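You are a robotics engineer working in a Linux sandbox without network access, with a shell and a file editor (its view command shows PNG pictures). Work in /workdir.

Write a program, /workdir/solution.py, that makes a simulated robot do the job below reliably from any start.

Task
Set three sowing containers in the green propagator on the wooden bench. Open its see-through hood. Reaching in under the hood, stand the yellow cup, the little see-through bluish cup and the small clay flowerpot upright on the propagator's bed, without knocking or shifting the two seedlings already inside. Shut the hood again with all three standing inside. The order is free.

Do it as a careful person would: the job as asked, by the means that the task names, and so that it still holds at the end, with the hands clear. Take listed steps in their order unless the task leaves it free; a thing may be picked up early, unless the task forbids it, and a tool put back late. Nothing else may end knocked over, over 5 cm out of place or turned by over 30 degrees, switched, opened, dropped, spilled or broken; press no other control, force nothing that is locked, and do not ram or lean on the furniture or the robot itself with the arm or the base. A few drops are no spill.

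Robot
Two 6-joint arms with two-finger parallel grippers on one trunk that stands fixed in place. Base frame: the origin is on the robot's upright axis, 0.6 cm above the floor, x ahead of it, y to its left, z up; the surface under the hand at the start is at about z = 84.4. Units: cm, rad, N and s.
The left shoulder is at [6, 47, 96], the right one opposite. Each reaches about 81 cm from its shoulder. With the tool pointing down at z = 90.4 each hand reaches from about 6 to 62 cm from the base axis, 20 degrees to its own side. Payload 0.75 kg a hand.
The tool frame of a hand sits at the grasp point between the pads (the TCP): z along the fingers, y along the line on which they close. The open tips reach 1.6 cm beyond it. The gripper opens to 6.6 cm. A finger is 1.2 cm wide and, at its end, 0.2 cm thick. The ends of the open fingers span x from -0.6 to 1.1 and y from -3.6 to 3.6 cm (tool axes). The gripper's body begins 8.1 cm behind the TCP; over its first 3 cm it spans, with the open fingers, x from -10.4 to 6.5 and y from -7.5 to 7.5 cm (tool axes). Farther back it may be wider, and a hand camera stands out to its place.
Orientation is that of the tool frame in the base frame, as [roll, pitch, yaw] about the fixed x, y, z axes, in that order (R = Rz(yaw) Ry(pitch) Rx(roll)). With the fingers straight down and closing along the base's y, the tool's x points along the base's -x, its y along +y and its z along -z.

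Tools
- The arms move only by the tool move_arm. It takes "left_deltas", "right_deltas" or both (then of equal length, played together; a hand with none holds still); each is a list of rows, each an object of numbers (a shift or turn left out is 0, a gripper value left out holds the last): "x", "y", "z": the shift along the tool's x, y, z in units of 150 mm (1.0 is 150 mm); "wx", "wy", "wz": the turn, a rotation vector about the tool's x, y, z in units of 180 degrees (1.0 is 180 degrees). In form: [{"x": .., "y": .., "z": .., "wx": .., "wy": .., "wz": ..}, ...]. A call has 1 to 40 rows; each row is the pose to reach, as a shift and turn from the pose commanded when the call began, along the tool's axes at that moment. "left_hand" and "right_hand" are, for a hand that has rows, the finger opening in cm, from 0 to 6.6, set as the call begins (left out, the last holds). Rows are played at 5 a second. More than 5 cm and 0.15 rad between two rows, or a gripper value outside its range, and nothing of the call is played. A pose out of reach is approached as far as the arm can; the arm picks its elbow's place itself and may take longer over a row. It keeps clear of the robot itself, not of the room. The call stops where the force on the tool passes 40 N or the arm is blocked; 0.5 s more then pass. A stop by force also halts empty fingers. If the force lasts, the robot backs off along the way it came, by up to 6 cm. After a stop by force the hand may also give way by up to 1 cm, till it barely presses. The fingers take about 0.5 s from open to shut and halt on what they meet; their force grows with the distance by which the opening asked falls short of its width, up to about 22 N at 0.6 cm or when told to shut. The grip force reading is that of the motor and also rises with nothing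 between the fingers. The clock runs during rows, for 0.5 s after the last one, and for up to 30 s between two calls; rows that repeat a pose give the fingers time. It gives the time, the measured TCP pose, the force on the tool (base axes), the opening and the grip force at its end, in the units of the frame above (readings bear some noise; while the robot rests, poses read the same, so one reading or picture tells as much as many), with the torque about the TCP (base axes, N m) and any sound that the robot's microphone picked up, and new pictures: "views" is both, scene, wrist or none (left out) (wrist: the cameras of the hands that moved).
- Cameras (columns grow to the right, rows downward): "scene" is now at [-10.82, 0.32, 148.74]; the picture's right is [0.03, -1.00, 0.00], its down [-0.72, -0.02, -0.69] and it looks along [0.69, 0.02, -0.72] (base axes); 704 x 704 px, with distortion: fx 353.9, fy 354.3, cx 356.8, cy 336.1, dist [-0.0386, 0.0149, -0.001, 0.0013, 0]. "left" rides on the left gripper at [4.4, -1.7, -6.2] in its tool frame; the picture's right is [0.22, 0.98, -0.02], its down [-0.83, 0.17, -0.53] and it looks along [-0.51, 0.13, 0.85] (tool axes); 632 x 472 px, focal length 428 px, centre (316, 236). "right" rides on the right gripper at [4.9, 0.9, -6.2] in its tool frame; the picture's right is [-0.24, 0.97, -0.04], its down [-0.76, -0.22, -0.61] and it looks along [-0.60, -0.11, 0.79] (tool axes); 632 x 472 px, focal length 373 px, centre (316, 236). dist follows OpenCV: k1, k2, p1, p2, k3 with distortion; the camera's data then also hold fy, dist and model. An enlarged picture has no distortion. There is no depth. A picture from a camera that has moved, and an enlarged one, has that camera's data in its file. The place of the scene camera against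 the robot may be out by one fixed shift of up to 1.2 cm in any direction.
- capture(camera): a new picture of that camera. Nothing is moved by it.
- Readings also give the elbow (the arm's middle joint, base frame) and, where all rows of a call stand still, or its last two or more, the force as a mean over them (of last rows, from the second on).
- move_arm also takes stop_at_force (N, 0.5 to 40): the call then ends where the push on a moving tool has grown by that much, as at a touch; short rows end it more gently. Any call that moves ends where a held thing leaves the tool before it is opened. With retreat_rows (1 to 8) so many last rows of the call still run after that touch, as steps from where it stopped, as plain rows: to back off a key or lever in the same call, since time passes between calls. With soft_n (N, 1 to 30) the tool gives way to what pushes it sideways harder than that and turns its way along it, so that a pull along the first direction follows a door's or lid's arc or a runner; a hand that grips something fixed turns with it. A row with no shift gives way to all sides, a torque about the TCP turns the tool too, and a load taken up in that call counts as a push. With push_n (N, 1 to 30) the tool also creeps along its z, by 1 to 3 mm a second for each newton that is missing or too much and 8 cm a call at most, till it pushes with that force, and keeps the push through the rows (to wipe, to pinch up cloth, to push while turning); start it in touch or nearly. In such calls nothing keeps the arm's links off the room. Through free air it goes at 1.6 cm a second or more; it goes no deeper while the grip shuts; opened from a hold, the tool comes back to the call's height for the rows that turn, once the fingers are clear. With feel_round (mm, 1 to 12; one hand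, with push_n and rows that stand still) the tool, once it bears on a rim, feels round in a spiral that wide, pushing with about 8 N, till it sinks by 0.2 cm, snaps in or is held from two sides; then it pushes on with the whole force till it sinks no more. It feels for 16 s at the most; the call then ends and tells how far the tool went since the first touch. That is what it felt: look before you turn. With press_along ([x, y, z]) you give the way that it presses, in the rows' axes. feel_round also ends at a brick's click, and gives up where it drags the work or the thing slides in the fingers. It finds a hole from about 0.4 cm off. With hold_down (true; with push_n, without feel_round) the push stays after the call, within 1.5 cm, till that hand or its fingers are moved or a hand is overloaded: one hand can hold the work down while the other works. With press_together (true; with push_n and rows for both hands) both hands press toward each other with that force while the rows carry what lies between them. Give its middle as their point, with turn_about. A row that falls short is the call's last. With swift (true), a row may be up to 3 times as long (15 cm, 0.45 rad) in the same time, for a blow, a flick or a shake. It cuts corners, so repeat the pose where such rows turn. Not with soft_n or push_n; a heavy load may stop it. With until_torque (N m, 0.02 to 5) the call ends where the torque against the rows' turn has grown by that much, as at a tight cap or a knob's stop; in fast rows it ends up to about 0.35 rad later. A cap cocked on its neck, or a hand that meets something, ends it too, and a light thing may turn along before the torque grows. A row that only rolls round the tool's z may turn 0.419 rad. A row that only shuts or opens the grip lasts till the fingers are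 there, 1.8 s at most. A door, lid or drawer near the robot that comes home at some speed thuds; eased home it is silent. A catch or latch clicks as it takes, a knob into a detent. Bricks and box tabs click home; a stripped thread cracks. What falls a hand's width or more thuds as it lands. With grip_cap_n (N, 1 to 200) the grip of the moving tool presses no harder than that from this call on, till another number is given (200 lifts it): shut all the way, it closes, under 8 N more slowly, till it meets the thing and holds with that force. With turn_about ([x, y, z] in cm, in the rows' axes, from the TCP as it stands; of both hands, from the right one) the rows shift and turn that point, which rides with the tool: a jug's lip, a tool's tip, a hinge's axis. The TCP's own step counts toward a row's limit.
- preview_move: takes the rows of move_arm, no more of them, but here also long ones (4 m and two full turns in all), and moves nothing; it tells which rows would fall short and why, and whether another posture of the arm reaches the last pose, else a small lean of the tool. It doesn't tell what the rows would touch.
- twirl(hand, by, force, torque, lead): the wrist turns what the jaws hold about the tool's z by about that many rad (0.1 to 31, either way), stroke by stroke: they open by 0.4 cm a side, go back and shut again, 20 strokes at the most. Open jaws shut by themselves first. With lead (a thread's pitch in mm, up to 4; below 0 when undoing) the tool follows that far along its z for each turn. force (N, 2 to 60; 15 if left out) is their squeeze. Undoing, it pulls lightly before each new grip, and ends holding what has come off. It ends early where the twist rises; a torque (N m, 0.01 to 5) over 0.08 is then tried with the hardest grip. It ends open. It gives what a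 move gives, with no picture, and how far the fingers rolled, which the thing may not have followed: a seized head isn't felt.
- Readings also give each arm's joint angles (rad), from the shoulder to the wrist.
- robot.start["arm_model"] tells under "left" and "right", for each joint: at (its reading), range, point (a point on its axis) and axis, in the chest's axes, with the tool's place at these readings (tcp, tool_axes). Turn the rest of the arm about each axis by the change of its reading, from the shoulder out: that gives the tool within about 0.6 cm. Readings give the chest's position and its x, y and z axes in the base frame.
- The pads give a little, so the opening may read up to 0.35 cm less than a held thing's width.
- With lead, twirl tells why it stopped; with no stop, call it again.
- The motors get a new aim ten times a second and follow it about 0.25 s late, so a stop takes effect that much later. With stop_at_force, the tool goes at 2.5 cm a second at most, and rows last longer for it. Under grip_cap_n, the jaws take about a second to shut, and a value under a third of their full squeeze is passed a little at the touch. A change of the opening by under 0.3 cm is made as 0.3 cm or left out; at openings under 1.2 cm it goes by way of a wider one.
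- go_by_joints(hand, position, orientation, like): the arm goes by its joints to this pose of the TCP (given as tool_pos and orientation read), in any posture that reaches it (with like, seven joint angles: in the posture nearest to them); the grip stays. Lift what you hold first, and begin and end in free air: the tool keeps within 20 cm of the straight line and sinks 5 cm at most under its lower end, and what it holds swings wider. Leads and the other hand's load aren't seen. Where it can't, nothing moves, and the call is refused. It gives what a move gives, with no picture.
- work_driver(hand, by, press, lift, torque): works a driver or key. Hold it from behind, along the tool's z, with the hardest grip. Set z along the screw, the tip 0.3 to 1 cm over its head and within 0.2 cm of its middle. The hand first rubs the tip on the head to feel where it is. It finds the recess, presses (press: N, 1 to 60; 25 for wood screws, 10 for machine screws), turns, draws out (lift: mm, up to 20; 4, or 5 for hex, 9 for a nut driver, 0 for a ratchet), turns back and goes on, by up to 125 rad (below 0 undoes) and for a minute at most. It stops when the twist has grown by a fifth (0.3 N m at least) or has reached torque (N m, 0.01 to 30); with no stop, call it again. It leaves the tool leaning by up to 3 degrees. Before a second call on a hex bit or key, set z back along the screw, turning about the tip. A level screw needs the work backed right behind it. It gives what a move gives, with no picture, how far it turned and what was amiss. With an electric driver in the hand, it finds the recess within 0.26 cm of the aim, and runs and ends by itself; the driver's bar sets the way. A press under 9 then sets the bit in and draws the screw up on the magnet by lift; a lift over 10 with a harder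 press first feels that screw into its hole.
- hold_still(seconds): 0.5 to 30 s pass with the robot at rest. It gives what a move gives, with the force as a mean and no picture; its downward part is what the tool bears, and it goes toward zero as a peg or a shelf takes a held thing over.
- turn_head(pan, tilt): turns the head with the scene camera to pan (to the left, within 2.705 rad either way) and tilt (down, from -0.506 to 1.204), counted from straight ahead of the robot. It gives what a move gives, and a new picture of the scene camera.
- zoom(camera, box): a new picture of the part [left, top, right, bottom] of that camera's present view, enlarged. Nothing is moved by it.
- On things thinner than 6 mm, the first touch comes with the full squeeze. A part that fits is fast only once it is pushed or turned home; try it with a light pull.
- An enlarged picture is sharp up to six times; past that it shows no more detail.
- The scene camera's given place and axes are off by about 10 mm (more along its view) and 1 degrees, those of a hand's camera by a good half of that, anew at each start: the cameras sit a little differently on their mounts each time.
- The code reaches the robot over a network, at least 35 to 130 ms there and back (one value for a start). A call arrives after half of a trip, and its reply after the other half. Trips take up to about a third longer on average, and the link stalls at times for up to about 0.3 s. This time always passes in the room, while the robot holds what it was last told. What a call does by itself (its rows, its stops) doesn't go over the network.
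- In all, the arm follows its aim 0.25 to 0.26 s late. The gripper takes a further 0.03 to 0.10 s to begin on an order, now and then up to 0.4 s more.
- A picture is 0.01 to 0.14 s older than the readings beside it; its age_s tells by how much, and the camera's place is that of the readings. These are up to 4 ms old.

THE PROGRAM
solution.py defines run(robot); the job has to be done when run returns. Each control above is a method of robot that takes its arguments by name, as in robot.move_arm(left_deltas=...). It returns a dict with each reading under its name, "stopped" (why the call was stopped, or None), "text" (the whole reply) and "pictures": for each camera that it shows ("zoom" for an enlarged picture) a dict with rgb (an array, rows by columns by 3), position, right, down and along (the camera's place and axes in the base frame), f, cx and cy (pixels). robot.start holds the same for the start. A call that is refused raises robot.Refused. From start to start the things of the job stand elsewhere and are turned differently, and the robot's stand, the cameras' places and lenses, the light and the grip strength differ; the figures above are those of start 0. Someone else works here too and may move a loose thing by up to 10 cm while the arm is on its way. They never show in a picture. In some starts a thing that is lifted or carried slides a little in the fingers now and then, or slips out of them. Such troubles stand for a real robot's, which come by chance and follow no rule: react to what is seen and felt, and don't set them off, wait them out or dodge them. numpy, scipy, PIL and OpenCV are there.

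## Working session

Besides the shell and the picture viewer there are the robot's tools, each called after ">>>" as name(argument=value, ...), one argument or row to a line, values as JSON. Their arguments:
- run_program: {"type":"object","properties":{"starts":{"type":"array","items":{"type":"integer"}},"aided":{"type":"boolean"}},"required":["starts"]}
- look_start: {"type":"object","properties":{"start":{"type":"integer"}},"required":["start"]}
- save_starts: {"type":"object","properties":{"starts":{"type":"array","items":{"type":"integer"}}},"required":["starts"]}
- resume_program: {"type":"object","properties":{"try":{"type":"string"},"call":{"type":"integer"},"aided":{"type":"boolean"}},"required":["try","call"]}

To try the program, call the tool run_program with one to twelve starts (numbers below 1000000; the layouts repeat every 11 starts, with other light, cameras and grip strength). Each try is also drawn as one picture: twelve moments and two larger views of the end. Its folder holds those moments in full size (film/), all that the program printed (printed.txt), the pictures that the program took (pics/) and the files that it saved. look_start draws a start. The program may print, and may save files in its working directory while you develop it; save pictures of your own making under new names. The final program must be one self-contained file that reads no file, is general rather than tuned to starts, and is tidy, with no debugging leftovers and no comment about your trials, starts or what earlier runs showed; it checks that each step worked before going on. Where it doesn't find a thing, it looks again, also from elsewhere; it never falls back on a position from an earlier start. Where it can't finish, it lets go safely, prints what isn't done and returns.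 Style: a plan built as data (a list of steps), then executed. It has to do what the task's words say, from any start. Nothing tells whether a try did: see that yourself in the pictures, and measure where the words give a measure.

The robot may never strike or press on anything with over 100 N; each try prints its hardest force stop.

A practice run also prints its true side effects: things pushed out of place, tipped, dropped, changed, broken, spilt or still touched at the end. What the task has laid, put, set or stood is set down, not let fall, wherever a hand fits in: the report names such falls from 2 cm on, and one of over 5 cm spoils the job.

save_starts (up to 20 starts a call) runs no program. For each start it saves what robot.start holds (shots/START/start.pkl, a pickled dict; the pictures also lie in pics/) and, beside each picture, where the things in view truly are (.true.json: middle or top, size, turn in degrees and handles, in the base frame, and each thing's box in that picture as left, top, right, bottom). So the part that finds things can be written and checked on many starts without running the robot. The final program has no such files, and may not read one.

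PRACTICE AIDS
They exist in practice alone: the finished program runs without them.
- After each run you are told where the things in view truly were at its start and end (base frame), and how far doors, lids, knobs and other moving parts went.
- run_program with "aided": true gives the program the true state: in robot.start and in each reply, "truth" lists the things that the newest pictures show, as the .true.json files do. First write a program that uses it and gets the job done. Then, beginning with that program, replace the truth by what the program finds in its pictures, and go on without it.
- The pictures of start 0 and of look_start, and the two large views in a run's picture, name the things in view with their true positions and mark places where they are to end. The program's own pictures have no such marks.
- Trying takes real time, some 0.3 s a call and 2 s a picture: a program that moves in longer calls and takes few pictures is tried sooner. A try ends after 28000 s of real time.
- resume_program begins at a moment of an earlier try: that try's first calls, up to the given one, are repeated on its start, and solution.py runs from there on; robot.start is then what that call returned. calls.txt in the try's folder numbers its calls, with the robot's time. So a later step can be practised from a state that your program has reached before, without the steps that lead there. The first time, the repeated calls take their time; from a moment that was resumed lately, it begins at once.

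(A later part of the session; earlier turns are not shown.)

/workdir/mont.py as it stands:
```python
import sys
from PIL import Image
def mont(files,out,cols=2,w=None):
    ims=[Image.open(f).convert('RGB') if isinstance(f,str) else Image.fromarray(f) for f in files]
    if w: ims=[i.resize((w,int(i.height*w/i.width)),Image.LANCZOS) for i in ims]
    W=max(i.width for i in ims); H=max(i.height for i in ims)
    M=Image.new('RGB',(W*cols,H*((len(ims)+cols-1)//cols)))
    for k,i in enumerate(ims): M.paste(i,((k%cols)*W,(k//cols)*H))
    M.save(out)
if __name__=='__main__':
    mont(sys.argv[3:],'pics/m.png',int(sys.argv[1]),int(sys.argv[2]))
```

>>> run_program(
  starts=[240,241,242,243,244],
)

```text
start 240: the program ran to its end; ended at 575 s after 228 calls; force stops 0; side effects: none; picture: runs/046_start240/film.png
truly, at the start (base frame, cm): propagator hood middle [51.7, 51.2, 102.3], turned to 6.8 degrees (shut 0.0, open 48.0); dosing cup middle [56.1, 25.4, 88.6], turned -24.0 degrees; propagator bed top [50.7, 51.1, 90.8], turned -86.0 degrees; yellow drinking cup middle [60.8, -6.9, 90.4], turned 19.0 degrees; small clay flowerpot middle [67.1, 16.7, 89.0], turned -45.0 degrees; basil seedling middle [44.5, 66.4, 94.0], turned 78.0 degrees; mint seedling middle [57.7, 61.8, 94.0], turned -26.0 degrees; propagator switch middle [35.1, 64.2, 88.1], turned to -0.0 degrees (shut 0.0, open 40.0); sprayer vent button middle [61.3, -28.4, 107.5], slid to -0.0 (shut 0.0, open 0.5); bean seed tub middle [53.9, -60.9, 90.8], turned -86.0 degrees; sprayer thumb button middle [66.9, -37.0, 109.5], slid to -0.0 (shut 0.0, open 0.5); sprayer plunger middle [66.3, -28.0, 112.9], slid to -0.0 (shut 0.0, open 10.0)
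truly, at the end (base frame, cm): propagator hood middle [50.6, 51.1, 100.8], turned to 0.2 degrees (shut 0.0, open 48.0); dosing cup middle [45.6, 46.0, 93.6], turned 8.0 degrees; yellow drinking cup middle [46.9, 36.3, 95.4], turned 78.0 degrees; small clay flowerpot middle [46.6, 55.8, 94.0], turned -22.0 degrees; basil seedling middle [44.5, 66.4, 94.0], turned 78.0 degrees; mint seedling middle [57.7, 61.8, 94.0], turned -26.0 degrees
truly, parts that move: propagator hood turns from 0 (shut) to 48 (open) degrees: 6.8 at the start, 0.2 to 48 on the way, 0.2 at the end; propagator switch turns from 0 (shut) to 40 (open) degrees: -0 at the start, -0 to -0 on the way, -0 at the end; sprayer vent button slides from 0 (shut) to 5 (open) mm: -0 at the start, -0 to -0 on the way, -0 at the end; sprayer thumb button slides from 0 (shut) to 5 (open) mm: -0 at the start, -0 to -0 on the way, -0 at the end; sprayer plunger slides from 0 (shut) to 100 (open) mm: -0 at the start, -0 to -0 on the way, -0 at the end; seed drawer slides from 0 (shut) to 288 (open) mm: 0 at the start, 0 to 0 on the way, 0 at the end; label drawer slides from 0 (shut) to 288 (open) mm: 0 at the start, 0 to 0 on the way, 0 at the end; pot drawer slides from 0 (shut) to 288 (open) mm: 0 at the start, 0 to 0 on the way, 0 at the end
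Couldn't pick up the bluish cup: the bluish cup isn't where it seemed to be.
All three stand under the shut hood.

start 241: the program ran to its end; ended at 498 s after 200 calls; force stops 0; side effects: none; picture: runs/046_start241/film.png
truly, at the start (base frame, cm): propagator hood middle [49.1, 65.1, 101.8], turned to 8.2 degrees (shut 0.0, open 48.0); dosing cup middle [37.1, 25.5, 88.0], turned 109.0 degrees; yellow drinking cup middle [57.4, 22.0, 90.0], turned 3.0 degrees; small clay flowerpot middle [66.6, 40.8, 88.3], turned -51.0 degrees; basil seedling middle [41.5, 80.0, 92.9], turned 142.0 degrees; mint seedling middle [44.1, 63.2, 92.9], turned 87.0 degrees; bean seed tub middle [51.0, -47.0, 90.0], turned -86.0 degrees; limewash pot middle [46.2, -66.3, 88.0], turned -86.0 degrees; propagator switch middle [32.2, 78.1, 87.3], turned to -0.0 degrees (shut 0.0, open 40.0); sprayer thumb button middle [65.8, -23.0, 108.7], slid to -0.0 (shut 0.0, open 0.5)
truly, at the end (base frame, cm): propagator hood middle [47.7, 65.0, 100.0], turned to -0.0 degrees (shut 0.0, open 48.0); dosing cup middle [51.4, 54.6, 93.0], turned 162.0 degrees; yellow drinking cup middle [43.4, 50.4, 95.1], turned 38.0 degrees; small clay flowerpot middle [41.3, 70.5, 93.3], turned -106.0 degrees; basil seedling middle [41.5, 80.0, 92.9], turned 142.0 degrees; mint seedling middle [44.1, 63.2, 92.9], turned 87.0 degrees; propagator switch middle [32.2, 78.1, 87.3], turned to -0.0 degrees (shut 0.0, open 40.0)
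truly, parts that move: propagator hood turns from 0 (shut) to 48 (open) degrees: 8.2 at the start, -0 to 48 on the way, -0 at the end; propagator switch turns from 0 (shut) to 40 (open) degrees: -0 at the start, -0 to -0 on the way, -0 at the end; sprayer thumb button slides from 0 (shut) to 5 (open) mm: -0 at the start, -0 to -0 on the way, -0 at the end; sprayer vent button slides from 0 (shut) to 5 (open) mm: -0 at the start, -0 to -0 on the way, -0 at the end; sprayer plunger slides from 0 (shut) to 100 (open) mm: -0 at the start, -0 to -0 on the way, -0 at the end; label drawer slides from 0 (shut) to 288 (open) mm: 0 at the start, 0 to 0 on the way, 0 at the end; polisher brush wheel turns from 0 (shut) to 360 (open) degrees: 0 at the start, 0 to 0 on the way, 0 at the end; seed drawer slides from 0 (shut) to 288 (open) mm: 0 at the start, 0 to 0 on the way, 0 at the end
Couldn't pick up the yellow cup: the yellow cup isn't where it seemed to be.
All three stand under the shut hood.

start 242: the program ran to its end; ended at 625 s after 252 calls; force stops 0; side effects: none; picture: runs/046_start242/film.png
truly, at the start (base frame, cm): propagator hood middle [45.0, 14.3, 101.5], turned to 9.4 degrees (shut 0.0, open 48.0); dosing cup middle [32.2, -32.4, 87.7], turned 127.0 degrees; yellow drinking cup middle [42.2, -37.6, 89.9], turned -86.0 degrees; small clay flowerpot middle [47.0, -16.7, 87.9], turned -138.0 degrees; basil seedling middle [50.2, 29.9, 92.4], turned -53.0 degrees; mint seedling middle [36.1, 12.1, 92.4], turned 83.0 degrees; sprayer plunger middle [46.1, -70.1, 111.5], slid to -0.0 (shut 0.0, open 10.0); propagator switch middle [28.6, 28.0, 86.8], turned to -0.0 degrees (shut 0.0, open 40.0); pressure sprayer middle [45.4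, -71.1, 96.2], turned -89.0 degrees
truly, at the end (base frame, cm): propagator hood middle [43.4, 14.3, 99.5], turned to -0.0 degrees (shut 0.0, open 48.0); dosing cup middle [36.9, 29.8, 92.7], turned -110.0 degrees; yellow drinking cup middle [39.7, 21.5, 94.9], turned 27.0 degrees; small clay flowerpot middle [38.2, 0.0, 92.9], turned -152.0 degrees; basil seedling middle [50.2, 29.9, 92.4], turned -53.0 degrees; mint seedling middle [36.1, 12.1, 92.4], turned 83.0 degrees
truly, parts that move: propagator hood turns from 0 (shut) to 48 (open) degrees: 9.4 at the start, -0 to 47.6 on the way, -0 at the end; sprayer plunger slides from 0 (shut) to 100 (open) mm: -0 at the start, -0 to -0 on the way, -0 at the end; propagator switch turns from 0 (shut) to 40 (open) degrees: -0 at the start, -0 to -0 on the way, -0 at the end; seed drawer slides from 0 (shut) to 288 (open) mm: 0 at the start, 0 to 0 on the way, 0 at the end; label drawer slides from 0 (shut) to 288 (open) mm: 0 at the start, 0 to 0 on the way, 0 at the end; sprayer vent button slides from 0 (shut) to 5 (open) mm: -0 at the start, -0 to -0 on the way, -0 at the end; sprayer thumb button slides from 0 (shut) to 5 (open) mm: -0 at the start, -0 to -0 on the way, -0 at the end; polisher brush wheel turns from 0 (shut) to 360 (open) degrees: 0 at the start, 0 to 0 on the way, 0 at the end
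Couldn't pick up the bluish cup: the bluish cup isn't where it seemed to be.
All three stand under the shut hood.

start 243: the program ran to its end; ended at 505 s after 201 calls; force stops 0; side effects: none; picture: runs/046_start243/film.png
truly, at the start (base frame, cm): propagator hood middle [36.7, 74.3, 99.8], turned to -0.0 degrees (shut 0.0, open 48.0); dosing cup middle [39.0, 48.2, 87.9], turned 149.0 degrees; propagator bed top [36.9, 74.3, 89.8], turned -83.0 degrees; yellow drinking cup middle [61.7, 34.7, 89.9], turned 15.0 degrees; small clay flowerpot middle [72.4, 53.2, 88.1], turned 165.0 degrees; basil seedling middle [31.5, 89.8, 93.1], turned 83.0 degrees; mint seedling middle [33.4, 78.3, 93.1], turned -16.0 degrees; limewash pot middle [42.9, -56.9, 87.8], turned -83.0 degrees; bean seed tub middle [46.5, -37.3, 89.8], turned -83.0 degrees; label drawer middle [36.3, 44.8, 71.2], slid to 0.0 (shut 0.0, open 28.8)
truly, at the end (base frame, cm): propagator hood middle [36.7, 74.3, 99.8], turned to -0.0 degrees (shut 0.0, open 48.0); dosing cup middle [40.9, 66.5, 92.9], turned 162.0 degrees; yellow drinking cup middle [34.5, 59.6, 94.9], turned 46.0 degrees; small clay flowerpot middle [32.2, 68.8, 93.1], turned -166.0 degrees; basil seedling middle [31.5, 89.8, 93.1], turned 83.0 degrees; mint seedling middle [33.4, 78.3, 93.1], turned -16.0 degrees
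truly, parts that move: propagator hood turns from 0 (shut) to 48 (open) degrees: -0 at the start, -0 to 48 on the way, -0 at the end; label drawer slides from 0 (shut) to 288 (open) mm: 0 at the start, 0 to 0 on the way, 0 at the end; propagator switch turns from 0 (shut) to 40 (open) degrees: -0 at the start, -0 to -0 on the way, -0 at the end; seed drawer slides from 0 (shut) to 288 (open) mm: 0 at the start, 0 to 0 on the way, 0 at the end; sprayer vent button slides from 0 (shut) to 5 (open) mm: -0 at the start, -0 to -0 on the way, -0 at the end; sprayer plunger slides from 0 (shut) to 100 (open) mm: -0 at the start, -0 to -0 on the way, -0 at the end; sprayer thumb button slides from 0 (shut) to 5 (open) mm: -0 at the start, -0 to -0 on the way, -0 at the end; polisher brush wheel turns from 0 (shut) to 360 (open) degrees: 0 at the start, 0 to 0 on the way, 0 at the end
Couldn't carry it to the bed: the clay flowerpot has slid to the fingertips.
All three stand under the shut hood.

start 244: the program ran to its end; ended at 569 s after 216 calls; force stops 0; side effects: none; picture: runs/046_start244/film.png
truly, at the start (base frame, cm): propagator hood middle [40.8, 11.2, 100.2], turned to -0.0 degrees (shut 0.0, open 48.0); dosing cup middle [27.2, -13.6, 88.3], turned 140.0 degrees; propagator bed top [40.9, 11.2, 90.2], turned -91.0 degrees; yellow drinking cup middle [41.7, -37.4, 90.4], turned -98.0 degrees; small clay flowerpot middle [41.2, -24.0, 88.6], turned -26.0 degrees; basil seedling middle [46.6, 13.3, 93.4], turned -19.0 degrees; mint seedling middle [33.9, 13.7, 93.4], turned -106.0 degrees; sprayer vent button middle [35.3, -73.1, 106.9], slid to -0.0 (shut 0.0, open 0.5); sprayer plunger middle [40.4, -73.2, 112.3], slid to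 -0.0 (shut 0.0, open 10.0); pressure sprayer middle [39.6, -74.2, 96.9], turned -91.0 degrees; propagator switch middle [26.4, 25.5, 87.5], turned to -0.0 degrees (shut 0.0, open 40.0)
truly, at the end (base frame, cm): propagator hood middle [40.8, 11.2, 100.2], turned to -0.0 degrees (shut 0.0, open 48.0); dosing cup middle [34.6, 5.7, 93.3], turned 123.0 degrees; propagator bed top [40.9, 11.2, 90.2], turned -91.0 degrees; yellow drinking cup middle [35.6, 24.5, 95.4], turned -4.0 degrees; small clay flowerpot middle [35.8, -3.1, 93.6], turned -58.0 degrees; basil seedling middle [46.6, 13.3, 93.4], turned -19.0 degrees; mint seedling middle [33.9, 13.7, 93.4], turned -106.0 degrees; sprayer vent button middle [35.3, -73.1, 106.9], slid to -0.0 (shut 0.0, open 0.5); bean seed tub middle [34.8, -100.7, 90.2], turned -91.0 degrees; sprayer plunger middle [40.4, -73.2, 112.3], slid to -0.0 (shut 0.0, open 10.0)
truly, parts that move: propagator hood turns from 0 (shut) to 48 (open) degrees: -0 at the start, -0 to 47.6 on the way, -0 at the end; sprayer vent button slides from 0 (shut) to 5 (open) mm: -0 at the start, -0 to -0 on the way, -0 at the end; sprayer plunger slides from 0 (shut) to 100 (open) mm: -0 at the start, -0 to -0 on the way, -0 at the end; propagator switch turns from 0 (shut) to 40 (open) degrees: -0 at the start, -0 to -0 on the way, -0 at the end; sprayer thumb button slides from 0 (shut) to 5 (open) mm: -0 at the start, -0 to -0 on the way, -0 at the end; label drawer slides from 0 (shut) to 288 (open) mm: 0 at the start, 0 to 0 on the way, 0 at the end; seed drawer slides from 0 (shut) to 288 (open) mm: 0 at the start, 0 to 0 on the way, 0 at the end; polisher brush wheel turns from 0 (shut) to 360 (open) degrees: 0 at the start, 0 to 0 on the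 way, 0 at the end
Couldn't pick up the clay flowerpot: the clay flowerpot isn't where it seemed to be.
All three stand under the shut hood.
```

```bash
cd /workdir; cmp solution.py dev/old/solution_045.py && python mont.py 4 340 $(for d in runs/045_start* runs/046_start*; do ls $d/pics/*zoom.png | tail -1; done); grep -n -i "start [0-9]\|trial run\|earlier run\|layout" solution.py
```

```text
(no output)
```

View /workdir/pics/m.png

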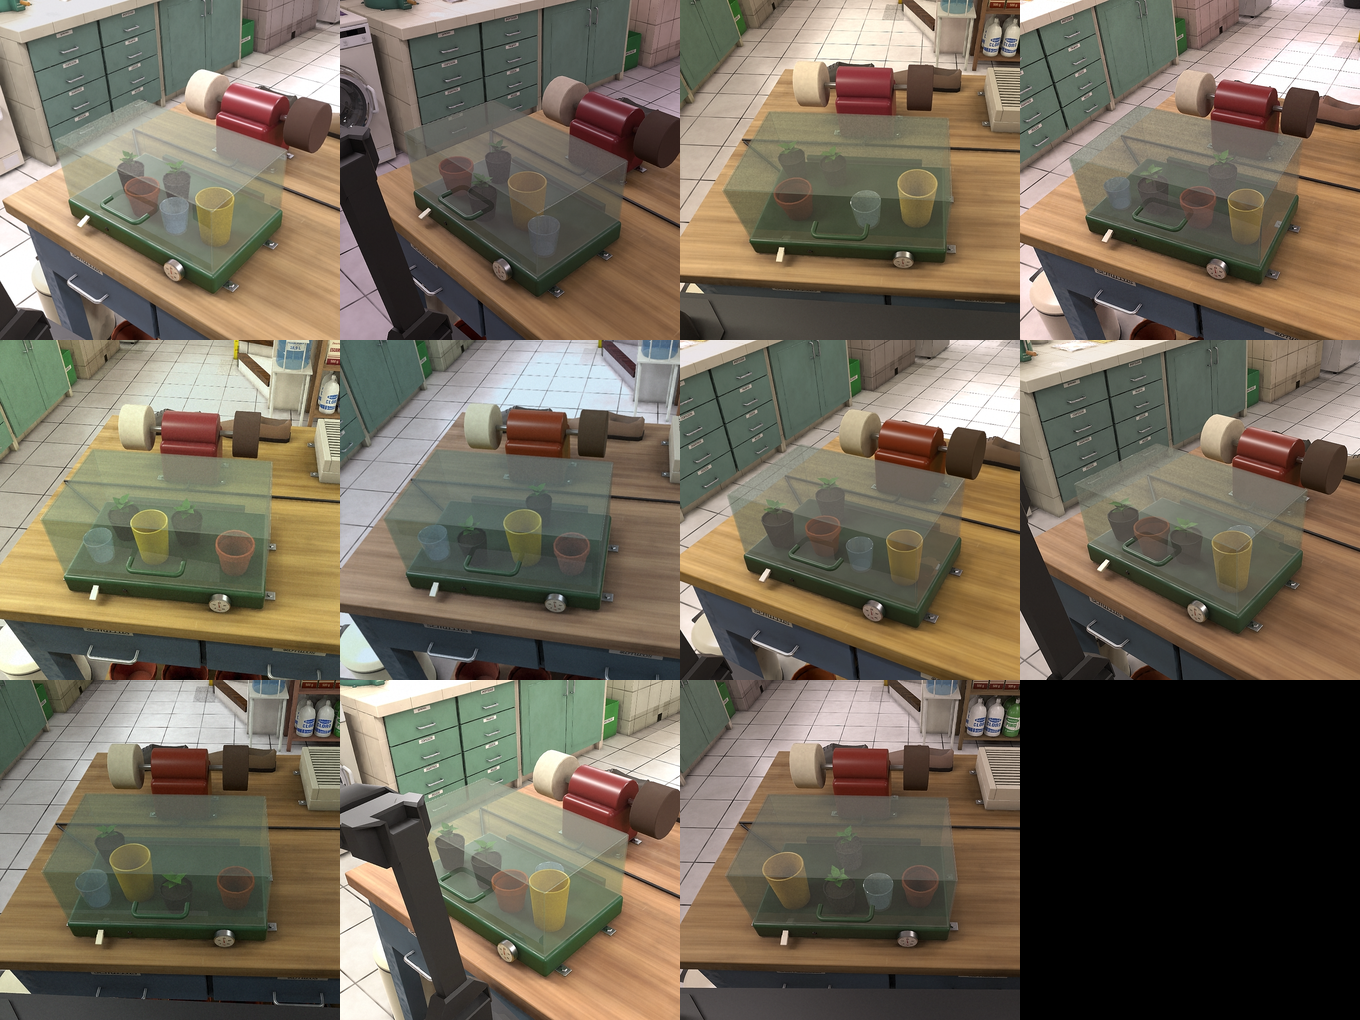

